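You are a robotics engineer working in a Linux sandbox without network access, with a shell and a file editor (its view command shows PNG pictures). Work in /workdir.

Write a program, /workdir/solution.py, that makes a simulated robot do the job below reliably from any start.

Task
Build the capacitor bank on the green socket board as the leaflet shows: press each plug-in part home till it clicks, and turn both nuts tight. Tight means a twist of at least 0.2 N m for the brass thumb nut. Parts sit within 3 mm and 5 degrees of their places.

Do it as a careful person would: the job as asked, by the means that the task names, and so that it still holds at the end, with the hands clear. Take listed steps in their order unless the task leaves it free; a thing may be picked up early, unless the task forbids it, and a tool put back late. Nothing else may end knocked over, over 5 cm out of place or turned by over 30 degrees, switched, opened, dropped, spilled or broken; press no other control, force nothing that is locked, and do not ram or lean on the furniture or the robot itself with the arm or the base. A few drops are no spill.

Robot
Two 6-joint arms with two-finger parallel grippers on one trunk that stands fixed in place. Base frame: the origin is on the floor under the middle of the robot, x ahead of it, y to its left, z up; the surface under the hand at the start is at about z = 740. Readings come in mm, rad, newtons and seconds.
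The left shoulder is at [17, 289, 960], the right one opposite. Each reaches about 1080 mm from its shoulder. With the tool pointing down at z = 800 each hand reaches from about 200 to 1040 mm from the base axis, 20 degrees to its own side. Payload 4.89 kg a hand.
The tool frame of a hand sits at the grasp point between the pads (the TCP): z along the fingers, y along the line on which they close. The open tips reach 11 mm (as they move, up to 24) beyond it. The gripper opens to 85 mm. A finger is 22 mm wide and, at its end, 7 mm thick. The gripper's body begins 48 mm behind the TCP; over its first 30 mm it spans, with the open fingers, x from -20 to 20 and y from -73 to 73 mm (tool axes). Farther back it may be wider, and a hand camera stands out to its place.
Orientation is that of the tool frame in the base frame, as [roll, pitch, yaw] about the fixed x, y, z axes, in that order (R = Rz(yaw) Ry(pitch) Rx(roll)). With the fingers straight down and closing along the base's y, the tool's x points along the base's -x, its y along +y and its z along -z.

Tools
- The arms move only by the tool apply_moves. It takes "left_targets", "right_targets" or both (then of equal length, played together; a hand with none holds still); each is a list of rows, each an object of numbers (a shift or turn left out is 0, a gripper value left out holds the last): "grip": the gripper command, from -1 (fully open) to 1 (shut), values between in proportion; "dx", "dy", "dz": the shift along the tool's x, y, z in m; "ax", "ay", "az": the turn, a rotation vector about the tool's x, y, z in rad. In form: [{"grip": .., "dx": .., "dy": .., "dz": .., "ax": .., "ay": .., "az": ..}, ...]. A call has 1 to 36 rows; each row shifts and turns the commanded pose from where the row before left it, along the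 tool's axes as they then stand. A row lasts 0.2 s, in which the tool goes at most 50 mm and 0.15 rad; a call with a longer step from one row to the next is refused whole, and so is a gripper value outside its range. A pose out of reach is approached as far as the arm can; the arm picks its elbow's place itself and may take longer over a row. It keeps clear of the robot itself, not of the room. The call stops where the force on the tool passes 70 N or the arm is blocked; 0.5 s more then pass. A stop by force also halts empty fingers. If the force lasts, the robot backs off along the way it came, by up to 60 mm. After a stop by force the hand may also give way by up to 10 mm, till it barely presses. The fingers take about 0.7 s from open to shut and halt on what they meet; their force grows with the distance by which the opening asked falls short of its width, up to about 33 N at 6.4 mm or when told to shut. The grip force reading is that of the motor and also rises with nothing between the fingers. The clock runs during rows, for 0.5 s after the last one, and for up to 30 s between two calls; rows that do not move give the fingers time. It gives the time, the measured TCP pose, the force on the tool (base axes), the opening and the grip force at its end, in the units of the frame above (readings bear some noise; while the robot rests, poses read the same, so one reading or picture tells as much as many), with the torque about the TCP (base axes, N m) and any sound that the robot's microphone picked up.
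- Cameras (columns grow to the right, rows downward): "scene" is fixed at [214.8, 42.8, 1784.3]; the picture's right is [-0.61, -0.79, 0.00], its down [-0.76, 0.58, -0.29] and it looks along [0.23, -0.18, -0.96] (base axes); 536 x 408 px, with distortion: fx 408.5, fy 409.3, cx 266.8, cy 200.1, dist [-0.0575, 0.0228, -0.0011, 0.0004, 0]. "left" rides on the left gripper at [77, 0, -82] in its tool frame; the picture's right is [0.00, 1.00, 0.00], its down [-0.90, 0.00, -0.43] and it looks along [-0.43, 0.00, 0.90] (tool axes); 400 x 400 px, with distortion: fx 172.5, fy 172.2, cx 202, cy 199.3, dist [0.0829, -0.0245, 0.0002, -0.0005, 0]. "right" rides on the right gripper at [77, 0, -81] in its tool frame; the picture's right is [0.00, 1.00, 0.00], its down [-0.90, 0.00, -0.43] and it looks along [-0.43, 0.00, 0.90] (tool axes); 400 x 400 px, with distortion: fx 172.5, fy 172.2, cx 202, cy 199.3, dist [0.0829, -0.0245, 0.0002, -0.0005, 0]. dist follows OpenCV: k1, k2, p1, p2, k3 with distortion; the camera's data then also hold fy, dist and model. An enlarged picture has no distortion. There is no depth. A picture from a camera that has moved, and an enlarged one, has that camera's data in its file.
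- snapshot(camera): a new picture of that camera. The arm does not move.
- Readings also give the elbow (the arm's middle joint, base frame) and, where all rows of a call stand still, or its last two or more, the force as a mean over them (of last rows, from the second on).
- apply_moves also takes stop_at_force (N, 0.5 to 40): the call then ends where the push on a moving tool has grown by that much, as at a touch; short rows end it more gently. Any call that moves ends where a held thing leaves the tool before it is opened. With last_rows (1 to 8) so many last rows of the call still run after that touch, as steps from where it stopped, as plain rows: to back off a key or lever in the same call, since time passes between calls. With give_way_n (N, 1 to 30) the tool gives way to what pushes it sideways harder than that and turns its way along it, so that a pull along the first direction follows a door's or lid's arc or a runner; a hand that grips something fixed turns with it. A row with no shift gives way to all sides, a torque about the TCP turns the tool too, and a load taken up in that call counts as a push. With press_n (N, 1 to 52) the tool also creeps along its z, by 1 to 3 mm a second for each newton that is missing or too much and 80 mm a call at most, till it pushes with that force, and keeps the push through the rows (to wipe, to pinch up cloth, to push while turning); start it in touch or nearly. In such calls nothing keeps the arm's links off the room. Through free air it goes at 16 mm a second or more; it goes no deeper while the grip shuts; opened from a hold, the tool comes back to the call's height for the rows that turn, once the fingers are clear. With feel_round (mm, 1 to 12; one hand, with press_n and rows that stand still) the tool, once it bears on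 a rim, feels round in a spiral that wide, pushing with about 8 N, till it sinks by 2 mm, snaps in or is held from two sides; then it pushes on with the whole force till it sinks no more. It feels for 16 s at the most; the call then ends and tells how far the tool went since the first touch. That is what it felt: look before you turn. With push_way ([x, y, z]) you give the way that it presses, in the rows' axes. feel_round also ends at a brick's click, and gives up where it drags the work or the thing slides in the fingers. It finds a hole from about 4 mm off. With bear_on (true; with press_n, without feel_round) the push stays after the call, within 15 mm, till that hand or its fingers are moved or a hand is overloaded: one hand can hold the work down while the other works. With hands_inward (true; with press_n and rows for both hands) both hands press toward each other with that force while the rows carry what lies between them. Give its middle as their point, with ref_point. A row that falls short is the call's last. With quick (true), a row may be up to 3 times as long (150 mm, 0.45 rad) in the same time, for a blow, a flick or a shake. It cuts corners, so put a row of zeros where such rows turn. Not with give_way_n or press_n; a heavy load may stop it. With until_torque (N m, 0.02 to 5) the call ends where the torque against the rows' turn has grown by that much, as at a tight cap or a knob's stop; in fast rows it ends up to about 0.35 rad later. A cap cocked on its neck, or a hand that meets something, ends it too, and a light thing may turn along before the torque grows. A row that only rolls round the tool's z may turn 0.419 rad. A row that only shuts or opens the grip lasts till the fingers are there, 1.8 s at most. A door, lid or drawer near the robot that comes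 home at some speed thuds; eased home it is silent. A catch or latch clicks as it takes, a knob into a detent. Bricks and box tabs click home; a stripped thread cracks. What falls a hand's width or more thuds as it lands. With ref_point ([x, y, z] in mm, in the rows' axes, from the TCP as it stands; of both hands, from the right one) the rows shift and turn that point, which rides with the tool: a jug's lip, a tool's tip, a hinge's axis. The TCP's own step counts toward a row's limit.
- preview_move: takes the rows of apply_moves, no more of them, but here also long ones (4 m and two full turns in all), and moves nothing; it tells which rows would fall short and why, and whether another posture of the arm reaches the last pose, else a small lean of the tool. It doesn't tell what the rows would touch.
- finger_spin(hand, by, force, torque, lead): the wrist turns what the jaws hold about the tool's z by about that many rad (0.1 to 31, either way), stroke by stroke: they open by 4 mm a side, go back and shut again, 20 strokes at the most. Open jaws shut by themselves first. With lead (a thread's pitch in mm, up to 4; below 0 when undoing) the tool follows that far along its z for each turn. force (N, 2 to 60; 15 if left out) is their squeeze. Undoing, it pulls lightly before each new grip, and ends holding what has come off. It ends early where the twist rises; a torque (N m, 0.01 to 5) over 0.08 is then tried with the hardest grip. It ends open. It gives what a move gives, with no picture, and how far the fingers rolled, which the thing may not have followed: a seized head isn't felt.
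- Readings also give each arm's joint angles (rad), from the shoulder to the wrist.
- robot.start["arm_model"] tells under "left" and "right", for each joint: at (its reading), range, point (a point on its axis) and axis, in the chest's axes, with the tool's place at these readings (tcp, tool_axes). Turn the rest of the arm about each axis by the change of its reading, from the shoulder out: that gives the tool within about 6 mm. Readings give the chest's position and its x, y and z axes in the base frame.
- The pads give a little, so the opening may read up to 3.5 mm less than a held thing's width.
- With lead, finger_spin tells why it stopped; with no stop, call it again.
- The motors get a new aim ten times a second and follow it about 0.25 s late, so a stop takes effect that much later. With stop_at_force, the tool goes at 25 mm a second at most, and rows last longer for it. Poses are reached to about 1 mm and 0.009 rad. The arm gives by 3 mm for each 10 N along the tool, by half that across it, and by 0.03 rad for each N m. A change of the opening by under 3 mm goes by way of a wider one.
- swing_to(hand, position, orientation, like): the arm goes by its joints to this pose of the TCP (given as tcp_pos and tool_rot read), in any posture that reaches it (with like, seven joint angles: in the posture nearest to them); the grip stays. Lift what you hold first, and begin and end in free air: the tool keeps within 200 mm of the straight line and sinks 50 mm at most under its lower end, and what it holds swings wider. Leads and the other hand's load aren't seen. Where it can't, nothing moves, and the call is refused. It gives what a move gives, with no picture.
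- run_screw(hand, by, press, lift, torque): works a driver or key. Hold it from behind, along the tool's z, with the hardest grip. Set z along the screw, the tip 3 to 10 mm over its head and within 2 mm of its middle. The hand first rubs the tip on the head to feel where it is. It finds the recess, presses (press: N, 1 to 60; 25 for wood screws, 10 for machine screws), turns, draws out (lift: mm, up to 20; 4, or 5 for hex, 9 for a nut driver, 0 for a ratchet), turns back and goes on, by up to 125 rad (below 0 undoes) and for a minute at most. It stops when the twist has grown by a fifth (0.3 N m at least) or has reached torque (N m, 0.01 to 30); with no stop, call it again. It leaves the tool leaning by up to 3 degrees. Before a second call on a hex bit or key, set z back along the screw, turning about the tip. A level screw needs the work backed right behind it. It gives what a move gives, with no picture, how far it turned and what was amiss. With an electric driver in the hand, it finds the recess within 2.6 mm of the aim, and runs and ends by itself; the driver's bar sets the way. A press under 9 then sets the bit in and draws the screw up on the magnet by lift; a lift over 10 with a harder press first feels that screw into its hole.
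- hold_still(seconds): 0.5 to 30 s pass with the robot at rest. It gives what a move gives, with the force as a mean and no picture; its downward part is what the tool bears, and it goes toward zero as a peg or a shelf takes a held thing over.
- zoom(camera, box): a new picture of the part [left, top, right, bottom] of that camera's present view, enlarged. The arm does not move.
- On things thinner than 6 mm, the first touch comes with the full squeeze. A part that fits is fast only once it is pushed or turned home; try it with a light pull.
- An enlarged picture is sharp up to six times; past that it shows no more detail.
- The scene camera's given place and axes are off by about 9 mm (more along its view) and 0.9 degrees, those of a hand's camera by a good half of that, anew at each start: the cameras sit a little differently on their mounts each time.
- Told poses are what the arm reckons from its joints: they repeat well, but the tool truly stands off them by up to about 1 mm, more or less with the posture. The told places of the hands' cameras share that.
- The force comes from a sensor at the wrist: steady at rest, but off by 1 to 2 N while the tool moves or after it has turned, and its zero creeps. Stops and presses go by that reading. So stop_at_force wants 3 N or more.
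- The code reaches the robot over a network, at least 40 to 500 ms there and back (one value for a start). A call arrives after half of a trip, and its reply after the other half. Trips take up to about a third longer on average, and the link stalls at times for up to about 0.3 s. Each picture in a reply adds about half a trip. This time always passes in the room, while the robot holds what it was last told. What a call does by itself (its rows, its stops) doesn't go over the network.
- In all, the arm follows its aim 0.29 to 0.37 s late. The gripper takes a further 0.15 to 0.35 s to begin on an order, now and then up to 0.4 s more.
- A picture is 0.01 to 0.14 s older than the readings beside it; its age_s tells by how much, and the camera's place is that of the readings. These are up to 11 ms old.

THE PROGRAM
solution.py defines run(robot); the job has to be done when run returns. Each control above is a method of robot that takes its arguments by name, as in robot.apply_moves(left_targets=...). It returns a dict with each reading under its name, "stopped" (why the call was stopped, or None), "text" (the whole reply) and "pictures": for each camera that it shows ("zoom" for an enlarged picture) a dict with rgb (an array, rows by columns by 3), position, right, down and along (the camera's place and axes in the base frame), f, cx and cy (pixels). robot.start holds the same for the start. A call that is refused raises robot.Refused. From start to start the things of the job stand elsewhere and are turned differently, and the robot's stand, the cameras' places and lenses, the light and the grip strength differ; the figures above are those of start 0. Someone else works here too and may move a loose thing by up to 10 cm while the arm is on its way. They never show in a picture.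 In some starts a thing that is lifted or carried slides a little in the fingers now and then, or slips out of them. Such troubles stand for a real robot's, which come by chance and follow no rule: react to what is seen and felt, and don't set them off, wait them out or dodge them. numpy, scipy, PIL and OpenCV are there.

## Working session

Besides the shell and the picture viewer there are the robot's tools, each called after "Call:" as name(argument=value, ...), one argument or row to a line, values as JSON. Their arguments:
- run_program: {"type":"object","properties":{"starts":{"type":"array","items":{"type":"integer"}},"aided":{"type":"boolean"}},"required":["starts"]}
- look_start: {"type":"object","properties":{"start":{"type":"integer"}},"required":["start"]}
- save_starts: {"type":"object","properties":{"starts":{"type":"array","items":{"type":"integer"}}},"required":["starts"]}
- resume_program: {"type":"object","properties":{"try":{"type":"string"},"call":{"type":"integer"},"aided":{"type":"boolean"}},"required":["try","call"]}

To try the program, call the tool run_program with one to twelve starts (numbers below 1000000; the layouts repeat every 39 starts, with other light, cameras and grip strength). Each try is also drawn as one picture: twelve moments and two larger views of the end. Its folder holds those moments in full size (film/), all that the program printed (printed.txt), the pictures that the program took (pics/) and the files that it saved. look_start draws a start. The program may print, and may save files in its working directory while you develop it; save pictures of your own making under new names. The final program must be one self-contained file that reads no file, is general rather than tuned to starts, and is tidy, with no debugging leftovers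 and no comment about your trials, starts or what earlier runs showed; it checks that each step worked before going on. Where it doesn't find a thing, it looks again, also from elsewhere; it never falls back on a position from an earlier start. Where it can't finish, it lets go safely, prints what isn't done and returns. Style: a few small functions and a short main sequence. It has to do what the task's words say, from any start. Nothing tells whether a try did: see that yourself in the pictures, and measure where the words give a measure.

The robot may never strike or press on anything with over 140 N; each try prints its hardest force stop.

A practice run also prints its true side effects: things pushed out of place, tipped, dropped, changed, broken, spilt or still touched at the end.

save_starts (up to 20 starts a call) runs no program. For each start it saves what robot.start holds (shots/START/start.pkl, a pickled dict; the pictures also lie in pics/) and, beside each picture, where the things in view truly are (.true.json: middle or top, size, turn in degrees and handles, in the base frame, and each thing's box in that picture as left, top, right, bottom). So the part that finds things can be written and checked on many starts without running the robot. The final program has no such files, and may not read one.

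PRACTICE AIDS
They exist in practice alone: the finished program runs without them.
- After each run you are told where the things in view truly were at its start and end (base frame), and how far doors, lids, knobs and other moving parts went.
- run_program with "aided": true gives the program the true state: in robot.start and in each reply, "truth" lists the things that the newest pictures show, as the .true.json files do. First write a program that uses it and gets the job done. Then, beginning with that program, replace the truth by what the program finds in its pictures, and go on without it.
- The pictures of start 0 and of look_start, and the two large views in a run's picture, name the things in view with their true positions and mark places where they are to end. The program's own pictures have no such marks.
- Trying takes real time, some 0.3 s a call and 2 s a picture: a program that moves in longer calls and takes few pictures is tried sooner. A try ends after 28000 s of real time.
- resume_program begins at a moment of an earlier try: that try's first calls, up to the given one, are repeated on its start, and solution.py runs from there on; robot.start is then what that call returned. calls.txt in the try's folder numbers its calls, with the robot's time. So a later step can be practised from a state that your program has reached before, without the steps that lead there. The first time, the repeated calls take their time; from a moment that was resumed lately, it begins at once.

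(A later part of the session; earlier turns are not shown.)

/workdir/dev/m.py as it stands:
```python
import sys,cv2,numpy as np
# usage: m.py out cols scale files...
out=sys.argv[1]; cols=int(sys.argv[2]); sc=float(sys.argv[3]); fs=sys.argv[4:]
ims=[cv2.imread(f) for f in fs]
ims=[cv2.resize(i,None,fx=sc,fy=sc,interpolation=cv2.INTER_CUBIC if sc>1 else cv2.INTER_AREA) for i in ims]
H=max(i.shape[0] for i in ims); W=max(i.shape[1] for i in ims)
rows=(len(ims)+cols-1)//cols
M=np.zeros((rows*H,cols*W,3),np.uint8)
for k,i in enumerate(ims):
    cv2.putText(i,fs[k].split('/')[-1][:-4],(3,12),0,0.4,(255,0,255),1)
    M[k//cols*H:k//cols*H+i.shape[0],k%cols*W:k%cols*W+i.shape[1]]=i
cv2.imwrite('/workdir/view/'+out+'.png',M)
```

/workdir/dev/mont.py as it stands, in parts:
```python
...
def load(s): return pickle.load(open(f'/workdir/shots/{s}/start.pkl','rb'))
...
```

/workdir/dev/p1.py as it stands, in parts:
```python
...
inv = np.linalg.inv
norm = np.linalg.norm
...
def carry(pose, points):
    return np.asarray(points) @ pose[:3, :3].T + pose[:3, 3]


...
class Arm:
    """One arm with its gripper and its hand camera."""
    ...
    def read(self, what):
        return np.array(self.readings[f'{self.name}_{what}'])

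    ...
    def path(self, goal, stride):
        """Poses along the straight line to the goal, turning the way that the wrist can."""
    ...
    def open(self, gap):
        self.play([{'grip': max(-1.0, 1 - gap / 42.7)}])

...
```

Call:
run_program(
  starts=[24,0,8,14,18,30],
  aided=true,
)

```text
start 24: the program ran to its end; ended at 12 s after 14 calls; force stops 0; side effects: none; picture: runs/012_start24/film.png
truly, at the start (base frame, mm): red clamp bar middle [593.0, 5.0, 755.0], turned -87.0 degrees; yellow tank capacitor middle [679.0, 256.0, 763.0], turned 95.0 degrees; yellow tank capacitor middle [686.0, 183.0, 755.0], turned -48.0 degrees; yellow tank capacitor middle [883.0, 303.0, 750.0], turned -47.0 degrees; yellow tank capacitor middle [497.0, 224.0, 750.0], turned -76.0 degrees; yellow tank capacitor middle [787.0, 237.0, 755.0], turned 178.0 degrees; yellow tank capacitor middle [445.0, 312.0, 750.0], turned -5.0 degrees; blue current sensor middle [546.0, -176.0, 748.0], turned 23.0 degrees; white bleeder resistor middle [518.0, -19.0, 753.0], turned -65.0 degrees; brass thumb nut middle [798.0, 151.0, 749.0], turned 78.0 degrees; brass thumb nut middle [639.0, -156.0, 749.0], turned -164.0 degrees; antistatic pad middle [752.0, -196.0, 747.0], turned -90.0 degrees; yellow patch plug middle [740.0, -381.0, 747.0], turned -90.0 degrees; small parts carton middle [925.0, -258.0, 785.0], turned -90.0 degrees; yellow patch lead middle [626.0, -414.0, 743.0]; yellow patch plug middle [740.0, -447.0, 747.0], turned -90.0 degrees
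truly, at the end (base frame, mm): red clamp bar middle [593.0, 5.0, 755.0], turned -87.0 degrees; yellow tank capacitor middle [679.0, 256.0, 763.0], turned 95.0 degrees; yellow tank capacitor middle [686.0, 183.0, 755.0], turned -48.0 degrees; yellow tank capacitor middle [883.0, 303.0, 750.0], turned -47.0 degrees; yellow tank capacitor middle [497.0, 224.0, 750.0], turned -76.0 degrees; yellow tank capacitor middle [787.0, 237.0, 755.0], turned 178.0 degrees; yellow tank capacitor middle [445.0, 312.0, 750.0], turned -5.0 degrees; blue current sensor middle [546.0, -176.0, 748.0], turned 23.0 degrees; white bleeder resistor middle [518.0, -19.0, 753.0], turned -65.0 degrees; brass thumb nut middle [798.0, 151.0, 749.0], turned 78.0 degrees; brass thumb nut middle [639.0, -156.0, 749.0], turned -164.0 degrees; antistatic pad middle [630.0, 258.0, 747.0], turned -80.0 degrees; yellow patch lead middle [626.0, -414.0, 743.0]; antistatic pad middle [739.0, 261.0, 747.0], turned -93.0 degrees; antistatic pad middle [752.0, -196.0, 747.0], turned -90.0 degrees; yellow patch plug middle [740.0, -381.0, 747.0], turned -90.0 degrees
no board {'yellow patch plug', 'small parts carton', 'blue current sensor', 'antistatic pad', 'brass thumb nut', 'red clamp bar', 'yellow patch lead', 'yellow tank capacitor', 'white bleeder resistor'}

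start 0: the program ran to its end; ended at 102 s after 82 calls; force stops 0; side effects: none; picture: runs/012_start0/film.png
truly, at the start (base frame, mm): red clamp bar middle [540.0, -152.0, 755.0], turned -91.0 degrees; yellow tank capacitor middle [657.0, 75.0, 755.0], turned 179.0 degrees; yellow tank capacitor middle [435.0, -42.0, 750.0], turned 115.0 degrees; yellow tank capacitor middle [412.0, 13.0, 750.0], turned 52.0 degrees; yellow tank capacitor middle [487.0, 130.0, 750.0], turned -15.0 degrees; yellow tank capacitor middle [758.0, 137.0, 750.0], turned 178.0 degrees; yellow tank capacitor middle [438.0, 60.0, 750.0], turned 144.0 degrees; blue current sensor middle [784.0, -473.0, 748.0], turned 18.0 degrees; white bleeder resistor middle [512.0, -413.0, 753.0], turned 88.0 degrees; brass thumb nut middle [569.0, -385.0, 749.0], turned -6.0 degrees; brass thumb nut middle [459.0, -152.0, 749.0], turned -72.0 degrees; antistatic pad middle [595.0, 108.0, 747.0], turned -90.0 degrees; antistatic pad middle [702.0, 108.0, 747.0], turned -86.0 degrees; antistatic pad middle [702.0, -346.0, 747.0], turned -90.0 degrees; yellow patch lead middle [576.0, -564.0, 743.0]; yellow patch plug middle [690.0, -531.0, 747.0], turned -90.0 degrees
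truly, at the end (base frame, mm): red clamp bar middle [540.0, -152.0, 755.0], turned -91.0 degrees; yellow tank capacitor middle [657.0, 75.0, 755.0], turned 179.0 degrees; yellow tank capacitor middle [435.0, -42.0, 750.0], turned 115.0 degrees; yellow tank capacitor middle [412.0, 13.0, 750.0], turned 52.0 degrees; yellow tank capacitor middle [487.0, 130.0, 750.0], turned -15.0 degrees; yellow tank capacitor middle [758.0, 137.0, 750.0], turned 178.0 degrees; yellow tank capacitor middle [438.0, 60.0, 750.0], turned 144.0 degrees; blue current sensor middle [784.0, -473.0, 748.0], turned 18.0 degrees; white bleeder resistor middle [512.0, -413.0, 753.0], turned 88.0 degrees; brass thumb nut middle [569.0, -385.0, 749.0], turned -6.0 degrees; brass thumb nut middle [459.0, -152.0, 749.0], turned -72.0 degrees; small parts carton middle [875.0, -492.0, 785.0], turned -88.0 degrees; yellow patch plug middle [690.0, -597.0, 747.0], turned -90.0 degrees; small parts carton middle [875.0, -492.0, 755.0], turned -93.0 degrees; orange patch plug middle [690.0, -649.0, 747.0], turned -90.0 degrees; yellow patch plug middle [690.0, -531.0, 747.0], turned -90.0 degrees
11 parts

start 8: the program ran to its end; ended at 116 s after 80 calls; force stops 0; side effects: none; picture: runs/012_start8/film.png
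truly, at the start (base frame, mm): red clamp bar middle [581.0, -89.0, 755.0], turned -90.0 degrees; yellow tank capacitor middle [788.0, 59.0, 750.0], turned 127.0 degrees; yellow tank capacitor middle [646.0, 183.0, 767.0], turned -90.0 degrees; yellow tank capacitor middle [597.0, 76.0, 750.0], turned -165.0 degrees; yellow tank capacitor middle [822.0, 185.0, 750.0], turned -6.0 degrees; yellow tank capacitor middle [849.0, 231.0, 750.0], turned 43.0 degrees; yellow tank capacitor middle [575.0, 123.0, 750.0], turned 156.0 degrees; blue current sensor middle [621.0, -284.0, 748.0], turned -2.0 degrees; white bleeder resistor middle [641.0, -350.0, 753.0], turned 9.0 degrees; brass thumb nut middle [459.0, -156.0, 749.0], turned -2.0 degrees; brass thumb nut middle [690.0, -238.0, 749.0], turned 46.0 degrees; antistatic pad middle [646.0, 183.0, 747.0], turned -90.0 degrees; antistatic pad middle [752.0, 158.0, 747.0], turned -90.0 degrees; bar rest middle [581.0, -89.0, 745.0], turned -90.0 degrees; antistatic pad middle [752.0, -296.0, 747.0], turned -90.0 degrees; socket board middle [700.0, -70.0, 778.0], turned -90.0 degrees
truly, at the end (base frame, mm): red clamp bar middle [581.0, -89.0, 755.0], turned -90.0 degrees; yellow tank capacitor middle [788.0, 59.0, 750.0], turned 127.0 degrees; yellow tank capacitor middle [646.0, 183.0, 767.0], turned -90.0 degrees; yellow tank capacitor middle [597.0, 76.0, 750.0], turned -165.0 degrees; yellow tank capacitor middle [822.0, 185.0, 750.0], turned -6.0 degrees; yellow tank capacitor middle [849.0, 231.0, 750.0], turned 43.0 degrees; yellow tank capacitor middle [575.0, 123.0, 750.0], turned 156.0 degrees; blue current sensor middle [621.0, -284.0, 748.0], turned -2.0 degrees; white bleeder resistor middle [641.0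, -350.0, 753.0], turned 9.0 degrees; brass thumb nut middle [459.0, -156.0, 749.0], turned -2.0 degrees; brass thumb nut middle [690.0, -238.0, 749.0], turned 46.0 degrees; yellow patch lead middle [626.0, -514.0, 743.0]; yellow patch plug middle [740.0, -481.0, 747.0], turned -90.0 degrees; yellow patch plug middle [740.0, -547.0, 747.0], turned -90.0 degrees; orange patch plug middle [740.0, -599.0, 747.0], turned -90.0 degrees; orange patch lead middle [626.0, -632.0, 743.0]
11 parts

start 14: the program ran to its end; ended at 137 s after 82 calls; force stops 0; side effects: none; picture: runs/012_start14/film.png
truly, at the start (base frame, mm): red clamp bar middle [538.0, -58.0, 755.0], turned -93.0 degrees; yellow tank capacitor middle [375.0, 55.0, 750.0], turned -112.0 degrees; yellow tank capacitor middle [590.0, 159.0, 767.0], turned -92.0 degrees; yellow tank capacitor middle [456.0, 108.0, 750.0], turned -158.0 degrees; yellow tank capacitor middle [754.0, -48.0, 750.0], turned -88.0 degrees; yellow tank capacitor middle [634.0, 145.0, 755.0], turned -2.0 degrees; yellow tank capacitor middle [671.0, 225.0, 750.0], turned -12.0 degrees; blue current sensor middle [615.0, -422.0, 748.0], turned -180.0 degrees; white bleeder resistor middle [539.0, -230.0, 753.0], turned -68.0 degrees; brass thumb nut middle [594.0, -246.0, 749.0], turned -52.0 degrees; brass thumb nut middle [768.0, -175.0, 749.0], turned -27.0 degrees; antistatic pad middle [702.0, -296.0, 747.0], turned -90.0 degrees; yellow patch plug middle [691.0, -481.0, 747.0], turned -90.0 degrees; yellow patch lead middle [576.0, -514.0, 743.0]; antistatic pad middle [591.0, 159.0, 747.0], turned -91.0 degrees; yellow patch plug middle [691.0, -547.0, 747.0], turned -90.0 degrees
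truly, at the end (base frame, mm): red clamp bar middle [538.0, -58.0, 755.0], turned -93.0 degrees; yellow tank capacitor middle [375.0, 55.0, 750.0], turned -112.0 degrees; yellow tank capacitor middle [590.0, 159.0, 767.0], turned -92.0 degrees; yellow tank capacitor middle [456.0, 108.0, 750.0], turned -158.0 degrees; yellow tank capacitor middle [754.0, -48.0, 750.0], turned -88.0 degrees; yellow tank capacitor middle [634.0, 145.0, 755.0], turned -2.0 degrees; yellow tank capacitor middle [671.0, 225.0, 750.0], turned -12.0 degrees; blue current sensor middle [615.0, -422.0, 748.0], turned -180.0 degrees; white bleeder resistor middle [539.0, -230.0, 753.0], turned -68.0 degrees; brass thumb nut middle [594.0, -246.0, 749.0], turned -52.0 degrees; brass thumb nut middle [768.0, -175.0, 749.0], turned -27.0 degrees; yellow patch plug middle [691.0, -547.0, 747.0], turned -90.0 degrees; yellow patch lead middle [576.0, -514.0, 743.0]; orange patch plug middle [691.0, -599.0, 747.0], turned -90.0 degrees; yellow patch plug middle [691.0, -481.0, 747.0], turned -90.0 degrees; orange patch lead middle [577.0, -632.0, 743.0]
11 parts

start 18: the program ran to its end; ended at 10 s after 14 calls; force stops 0; side effects: none; picture: runs/012_start18/film.png
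truly, at the start (base frame, mm): red clamp bar middle [541.0, 54.0, 755.0], turned -90.0 degrees; yellow tank capacitor middle [795.0, 320.0, 750.0], turned -95.0 degrees; yellow tank capacitor middle [473.0, 46.0, 750.0], turned -98.0 degrees; yellow tank capacitor middle [444.0, 198.0, 750.0], turned 122.0 degrees; yellow tank capacitor middle [774.0, 83.0, 750.0], turned -22.0 degrees; yellow tank capacitor middle [523.0, 343.0, 750.0], turned -21.0 degrees; yellow tank capacitor middle [492.0, 298.0, 750.0], turned 157.0 degrees; blue current sensor middle [558.0, -180.0, 748.0], turned 151.0 degrees; white bleeder resistor middle [628.0, -138.0, 753.0], turned -66.0 degrees; brass thumb nut middle [534.0, -261.0, 749.0], turned -79.0 degrees; brass thumb nut middle [426.0, -98.0, 749.0], turned 130.0 degrees; antistatic pad middle [702.0, 258.0, 747.0], turned -90.0 degrees; antistatic pad middle [595.0, 258.0, 747.0], turned -90.0 degrees; yellow patch plug middle [691.0, -381.0, 747.0], turned -90.0 degrees; small parts carton middle [875.0, -342.0, 785.0], turned -88.0 degrees; antistatic pad middle [702.0, -196.0, 747.0], turned -90.0 degrees
truly, at the end (base frame, mm): red clamp bar middle [541.0, 54.0, 755.0], turned -90.0 degrees; yellow tank capacitor middle [795.0, 320.0, 750.0], turned -95.0 degrees; yellow tank capacitor middle [473.0, 46.0, 750.0], turned -98.0 degrees; yellow tank capacitor middle [444.0, 198.0, 750.0], turned 122.0 degrees; yellow tank capacitor middle [774.0, 83.0, 750.0], turned -22.0 degrees; yellow tank capacitor middle [523.0, 343.0, 750.0], turned -21.0 degrees; yellow tank capacitor middle [492.0, 298.0, 750.0], turned 157.0 degrees; blue current sensor middle [558.0, -180.0, 748.0], turned 151.0 degrees; white bleeder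 resistor middle [628.0, -138.0, 753.0], turned -66.0 degrees; brass thumb nut middle [534.0, -261.0, 749.0], turned -79.0 degrees; brass thumb nut middle [426.0, -98.0, 749.0], turned 130.0 degrees; antistatic pad middle [595.0, 258.0, 747.0], turned -90.0 degrees; yellow patch lead middle [576.0, -414.0, 743.0]; antistatic pad middle [702.0, 258.0, 747.0], turned -90.0 degrees; antistatic pad middle [702.0, -196.0, 747.0], turned -90.0 degrees; yellow patch plug middle [691.0, -381.0, 747.0], turned -90.0 degrees
no board {'red clamp bar', 'antistatic pad', 'yellow tank capacitor', 'yellow patch plug', 'small parts carton', 'yellow patch lead', 'white bleeder resistor', 'brass thumb nut', 'blue current sensor'}

start 30: the program ran to its end; ended at 119 s after 80 calls; force stops 0; side effects: none; picture: runs/012_start30/film.png
truly, at the start (base frame, mm): red clamp bar middle [439.0, -26.0, 755.0], turned -81.0 degrees; yellow tank capacitor middle [338.0, 146.0, 750.0], turned 79.0 degrees; yellow tank capacitor middle [730.0, 152.0, 755.0], turned 5.0 degrees; yellow tank capacitor middle [388.0, 202.0, 750.0], turned 17.0 degrees; yellow tank capacitor middle [773.0, 295.0, 750.0], turned -91.0 degrees; yellow tank capacitor middle [523.0, 79.0, 754.0], turned -180.0 degrees; yellow tank capacitor middle [614.0, 293.0, 750.0], turned 148.0 degrees; blue current sensor middle [453.0, -309.0, 748.0], turned -175.0 degrees; white bleeder resistor middle [593.0, -211.0, 753.0], turned -125.0 degrees; brass thumb nut middle [693.0, 52.0, 749.0], turned -80.0 degrees; brass thumb nut middle [549.0, -314.0, 749.0], turned -67.0 degrees; socket board middle [600.0, -20.0, 778.0], turned -90.0 degrees; antistatic pad middle [652.0, -246.0, 747.0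], turned -90.0 degrees; bar rest middle [439.0, -26.0, 745.0], turned -81.0 degrees; antistatic pad middle [658.0, 204.0, 747.0], turned -94.0 degrees; antistatic pad middle [545.0, 208.0, 747.0], turned -90.0 degrees
truly, at the end (base frame, mm): red clamp bar middle [439.0, -26.0, 755.0], turned -81.0 degrees; yellow tank capacitor middle [338.0, 146.0, 750.0], turned 79.0 degrees; yellow tank capacitor middle [730.0, 152.0, 755.0], turned 5.0 degrees; yellow tank capacitor middle [388.0, 202.0, 750.0], turned 17.0 degrees; yellow tank capacitor middle [773.0, 295.0, 750.0], turned -91.0 degrees; yellow tank capacitor middle [523.0, 79.0, 754.0], turned -180.0 degrees; yellow tank capacitor middle [614.0, 293.0, 750.0], turned 148.0 degrees; blue current sensor middle [453.0, -309.0, 748.0], turned -175.0 degrees; white bleeder resistor middle [593.0, -211.0, 753.0], turned -125.0 degrees; brass thumb nut middle [693.0, 52.0, 749.0], turned -80.0 degrees; brass thumb nut middle [549.0, -314.0, 749.0], turned -67.0 degrees; yellow patch lead middle [526.0, -464.0, 743.0]; yellow patch plug middle [640.0, -431.0, 747.0], turned -90.0 degrees; yellow patch plug middle [640.0, -497.0, 747.0], turned -90.0 degrees; orange patch plug middle [640.0, -549.0, 747.0], turned -90.0 degrees; orange patch lead middle [526.0, -582.0, 743.0]
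11 parts
```

```bash
ls /workdir/runs
```

```text
002_start1
004_start0
005_start1
006_start1
007_start1
008_start1
009_start1
010_start1
011_start13
011_start24
012_start0
012_start14
012_start18
012_start24
012_start30
012_start8
```

```bash
cd /workdir; cat > dev/col.py <<'EOF'
import sys,pickle,glob; sys.path.insert(0,'/workdir')
exec(open('dev/p1.py').read())
np.set_printoptions(precision=2,suppress=True,linewidth=170)
for f in sorted(glob.glob('runs/01[12]_*/data.pkl')):
    D=pickle.load(open(f,'rb')); arms={n:Arm(None,n,D['start']) for n in('left','right')}
    print(f)
    for n in arms:
      T=[]
      for e in D['log']:
        if e['arm']!=n or e['tag']=='board': continue
        im=cv2.GaussianBlur(e['pic']['rgb'].astype(np.float32),(0,0),1.5); L=np.log(im+8)
        ch=np.dstack([L[...,0]-L[...,1],L[...,1]-L[...,2]]); m=(im[...,1]>70)&(abs(ch[...,0])<.22)&(abs(ch[...,1]-.15)<.35)
        t=np.median(ch[m],0); g=np.median(im[m][:,1]); T.append(np.r_[t,g,m.mean()])
        if e['tag']=='part':
            c=np.array(e['part']['centre']); c[2]=e['part']['foot_top_z'][1]
            s=carry(inv(e['told']@arms[n].mount),c); u,v=(s[:2]/s[2]*e['pic']['f']+(e['pic']['cx'],e['pic']['cy'])).astype(int)
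            w=(ch[v-35:v+35,u-35:u+35]-t).reshape(-1,2); gg=im[v-35:v+35,u-35:u+35,1].ravel()
            d=norm(w,axis=1); k=d>np.percentile(d,85)
            if 'capac' not in e['part']['name'] or e['index']==0: print('   ',e['part']['name'][:14],np.median(w[k],0),'g %.2f'%(np.median(gg[k])/g),'noise',(ch[m]-t).std(0))
      T=np.array(T); print(' ',n,T.mean(0),T.std(0),T.min(0),T.max(0))
EOF
python3 dev/col.py | grep -v "red clamp" | awk 'NR<=70'
```

```text
runs/011_start13/data.pkl
    yellow tank ca [0.12 1.18] g 1.01 noise [0.02 0.04]
    yellow tank ca [0.1  1.23] g 1.18 noise [0.04 0.07]
  left [  0.09   0.22 157.81   0.75] [ 0.01  0.02 14.62  0.11] [  0.08   0.2  138.28   0.56] [  0.11   0.25 184.02   0.9 ]
    brass thumb nu [0.14 0.8 ] g 1.02 noise [0.02 0.03]
    brass thumb nu [0.18 0.92] g 0.77 noise [0.02 0.03]
    white bleeder  [0.05 0.09] g 0.48 noise [0.02 0.04]
    white bleeder  [0.07 0.11] g 0.37 noise [0.02 0.04]
    brass thumb nu [0.17 0.9 ] g 0.91 noise [0.01 0.02]
    brass thumb nu [0.24 0.77] g 0.58 noise [0.01 0.01]
    blue current s [-0.42 -0.53] g 0.59 noise [0.02 0.03]
    blue current s [-0.42 -0.55] g 0.53 noise [0.02 0.03]
  right [  0.08   0.2  182.17   0.87] [0.   0.   8.86 0.07] [  0.08   0.2  165.52   0.74] [  0.09   0.2  194.85   0.98]
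runs/012_start0/data.pkl
    yellow tank ca [0.11 1.05] g 1.12 noise [0.03 0.05]
    yellow tank ca [0.12 1.22] g 1.09 noise [0.02 0.05]
  left [  0.11   0.25 122.91   0.71] [ 0.01  0.02 17.03  0.16] [ 0.1   0.21 96.94  0.35] [  0.13   0.29 156.06   0.86]
    brass thumb nu [0.14 0.86] g 1.23 noise [0.01 0.03]
    brass thumb nu [0.19 0.98] g 0.97 noise [0.01 0.02]
    brass thumb nu [0.22 1.  ] g 0.75 noise [0.01 0.02]
    brass thumb nu [0.19 0.98] g 0.95 noise [0.01 0.02]
    white bleeder  [-0.03 -0.07] g 1.20 noise [0.01 0.02]
    white bleeder  [-0.02 -0.06] g 1.12 noise [0.01 0.02]
    blue current s [-0.51 -0.66] g 0.49 noise [0.02 0.04]
    blue current s [-0.5  -0.66] g 0.50 noise [0.02 0.04]
  right [  0.11   0.2  145.15   0.82] [0.01 0.02 5.52 0.11] [  0.1    0.16 136.04   0.68] [  0.12   0.22 158.66   0.98]
runs/012_start14/data.pkl
    yellow tank ca [0.11 1.08] g 1.12 noise [0.02 0.03]
    yellow tank ca [0.11 1.13] g 1.10 noise [0.02 0.04]
  left [  0.04   0.12 153.59   0.75] [ 0.01  0.01 11.06  0.14] [  0.02   0.09 135.8    0.51] [  0.05   0.14 174.11   0.95]
    brass thumb nu [0.19 0.92] g 0.91 noise [0.02 0.04]
    brass thumb nu [0.21 1.  ] g 0.83 noise [0.02 0.04]
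    white bleeder  [-0.02 -0.07] g 1.19 noise [0.02 0.02]
    white bleeder  [-0.02 -0.06] g 1.14 noise [0.02 0.02]
    brass thumb nu [0.19 0.92] g 0.83 noise [0.02 0.03]
    brass thumb nu [0.2  0.96] g 0.86 noise [0.02 0.03]
    blue current s [-0.54 -0.56] g 0.55 noise [0.01 0.03]
    blue current s [-0.52 -0.58] g 0.50 noise [0.01 0.03]
  right [  0.02   0.12 170.96   0.84] [ 0.    0.   11.18  0.07] [  0.02   0.12 151.44   0.75] [  0.02   0.13 187.1    0.98]
runs/012_start30/data.pkl
    yellow tank ca [0.13 1.27] g 0.94 noise [0.01 0.04]
    yellow tank ca [0.12 1.31] g 1.11 noise [0.03 0.05]
    brass thumb nu [0.2  0.96] g 1.04 noise [0.04 0.08]
    brass thumb nu [0.23 1.08] g 0.82 noise [0.04 0.07]
  left [  0.08   0.23 156.92   0.78] [ 0.01  0.02 17.21  0.11] [  0.07   0.2  135.15   0.6 ] [  0.1    0.27 201.75   0.93]
    white bleeder  [0.05 0.07] g 0.57 noise [0.02 0.03]
    white bleeder  [0.07 0.08] g 0.50 noise [0.02 0.03]
    blue current s [-0.43 -0.6 ] g 0.57 noise [0.01 0.02]
    blue current s [-0.44 -0.59] g 0.53 noise [0.01 0.02]
    brass thumb nu [0.2  0.96] g 0.85 noise [0.01 0.03]
    brass thumb nu [0.19 0.98] g 0.92 noise [0.02 0.03]
  right [  0.07   0.2  160.     0.84] [0.   0.   8.83 0.08] [  0.06   0.19 149.42   0.71] [  0.07   0.21 181.36   0.97]
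runs/012_start8/data.pkl
    yellow tank ca [0.12 1.03] g 1.10 noise [0.01 0.03]
    yellow tank ca [0.13 1.3 ] g 1.05 noise [0.01 0.04]
  left [ -0.01   0.12 120.04   0.68] [ 0.    0.01 11.92  0.11] [-0.02  0.11 99.23  0.54] [ -0.     0.16 138.37   0.87]
    brass thumb nu [0.18 0.87] g 1.07 noise [0.01 0.03]
    brass thumb nu [0.16 0.81] g 1.15 noise [0.01 0.01]
    brass thumb nu [0.19 0.9 ] g 1.00 noise [0.03 0.04]
    brass thumb nu [0.19 0.91] g 1.02 noise [0.03 0.04]
    blue current s [-0.6  -0.67] g 0.48 noise [0.02 0.03]
    blue current s [-0.45 -0.56] g 0.56 noise [0.02 0.03]
    white bleeder  [-0.02 -0.06] g 1.17 noise [0.01 0.03]
    white bleeder  [-0.02 -0.06] g 1.16 noise [0.01 0.02]
  right [  0.02   0.12 153.53   0.83] [0.  0.  7.6 0.1] [  0.02   0.12 137.56   0.69] [  0.02   0.13 168.     0.98]
```

```bash
cd /workdir; python3 - <<'EOF'
import pickle,glob
for f in sorted(glob.glob('runs/01[12]_*/data.pkl')):
    D=pickle.load(open(f,'rb'))
    print(f)
    for t in D['truth']:
        if t['name'] in('leaflet','socket board'): print('  ',t)
print(set(t['name'] for t in D['truth']))
print([t for t in D['truth'] if 'carton' in t['name']][:2])
EOF
python3 dev/m.py a 5 1 $(ls runs/012_start{0,8,14}/pics/*.png | grep -v 000_ | awk '{split($0,a,"/"); c[a[2]]++; if(c[a[2]]<=5) print}')
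```

```text
runs/011_start13/data.pkl
   {'name': 'socket board', 'centre': [600.0, 30.0, 778.0], 'size': [240.0, 120.0, 76.0], 'yaw': -90.0, 'tilt': 0, 'foot_top_z': [740.0, 816.0]}
   {'name': 'leaflet', 'centre': [866.0, 50.0, 873.0], 'size': [420.0, 193.0, 265.0], 'yaw': -93.0, 'tilt': 0, 'foot_top_z': [740.0, 1005.0]}
runs/012_start0/data.pkl
   {'name': 'leaflet', 'centre': [854.0, -128.0, 873.0], 'size': [420.0, 193.0, 265.0], 'yaw': -92.0, 'tilt': 0, 'foot_top_z': [740.0, 1005.0]}
   {'name': 'socket board', 'centre': [650.0, -120.0, 778.0], 'size': [240.0, 120.0, 76.0], 'yaw': -90.0, 'tilt': 0, 'foot_top_z': [740.0, 816.0]}
runs/012_start14/data.pkl
   {'name': 'socket board', 'centre': [650.0, -70.0, 778.0], 'size': [240.0, 120.0, 76.0], 'yaw': -90.0, 'tilt': 0, 'foot_top_z': [740.0, 816.0]}
   {'name': 'leaflet', 'centre': [917.0, -44.0, 873.0], 'size': [420.0, 193.0, 265.0], 'yaw': -94.0, 'tilt': 0, 'foot_top_z': [740.0, 1005.0]}
runs/012_start30/data.pkl
   {'name': 'socket board', 'centre': [600.0, -20.0, 778.0], 'size': [240.0, 120.0, 76.0], 'yaw': -90.0, 'tilt': 0, 'foot_top_z': [740.0, 816.0]}
   {'name': 'leaflet', 'centre': [857.0, -29.0, 873.0], 'size': [420.0, 193.0, 265.0], 'yaw': -85.0, 'tilt': 0, 'foot_top_z': [740.0, 1005.0]}
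runs/012_start8/data.pkl
   {'name': 'socket board', 'centre': [700.0, -70.0, 778.0], 'size': [240.0, 120.0, 76.0], 'yaw': -90.0, 'tilt': 0, 'foot_top_z': [740.0, 816.0]}
   {'name': 'leaflet', 'centre': [951.0, -86.0, 873.0], 'size': [420.0, 193.0, 265.0], 'yaw': -87.0, 'tilt': 0, 'foot_top_z': [740.0, 1005.0]}
{'leaflet', 'blue current sensor', 'orange patch lead', 'red clamp bar', 'yellow tank capacitor', 'white bleeder resistor', 'socket board', 'antistatic pad', 'brass thumb nut', 'yellow patch lead', 'yellow patch plug', 'small parts carton', 'bar rest', 'orange patch plug'}
[{'name': 'small parts carton', 'centre': [925.0, -358.0, 785.0], 'size': [62.0, 44.0, 30.0], 'yaw': -90.0, 'tilt': 0, 'foot_top_z': [770.0, 800.0]}, {'name': 'small parts carton', 'centre': [987.0, -358.0, 785.0], 'size': [62.0, 44.0, 30.0], 'yaw': -93.0, 'tilt': 0, 'foot_top_z': [770.0, 800.0]}]
```

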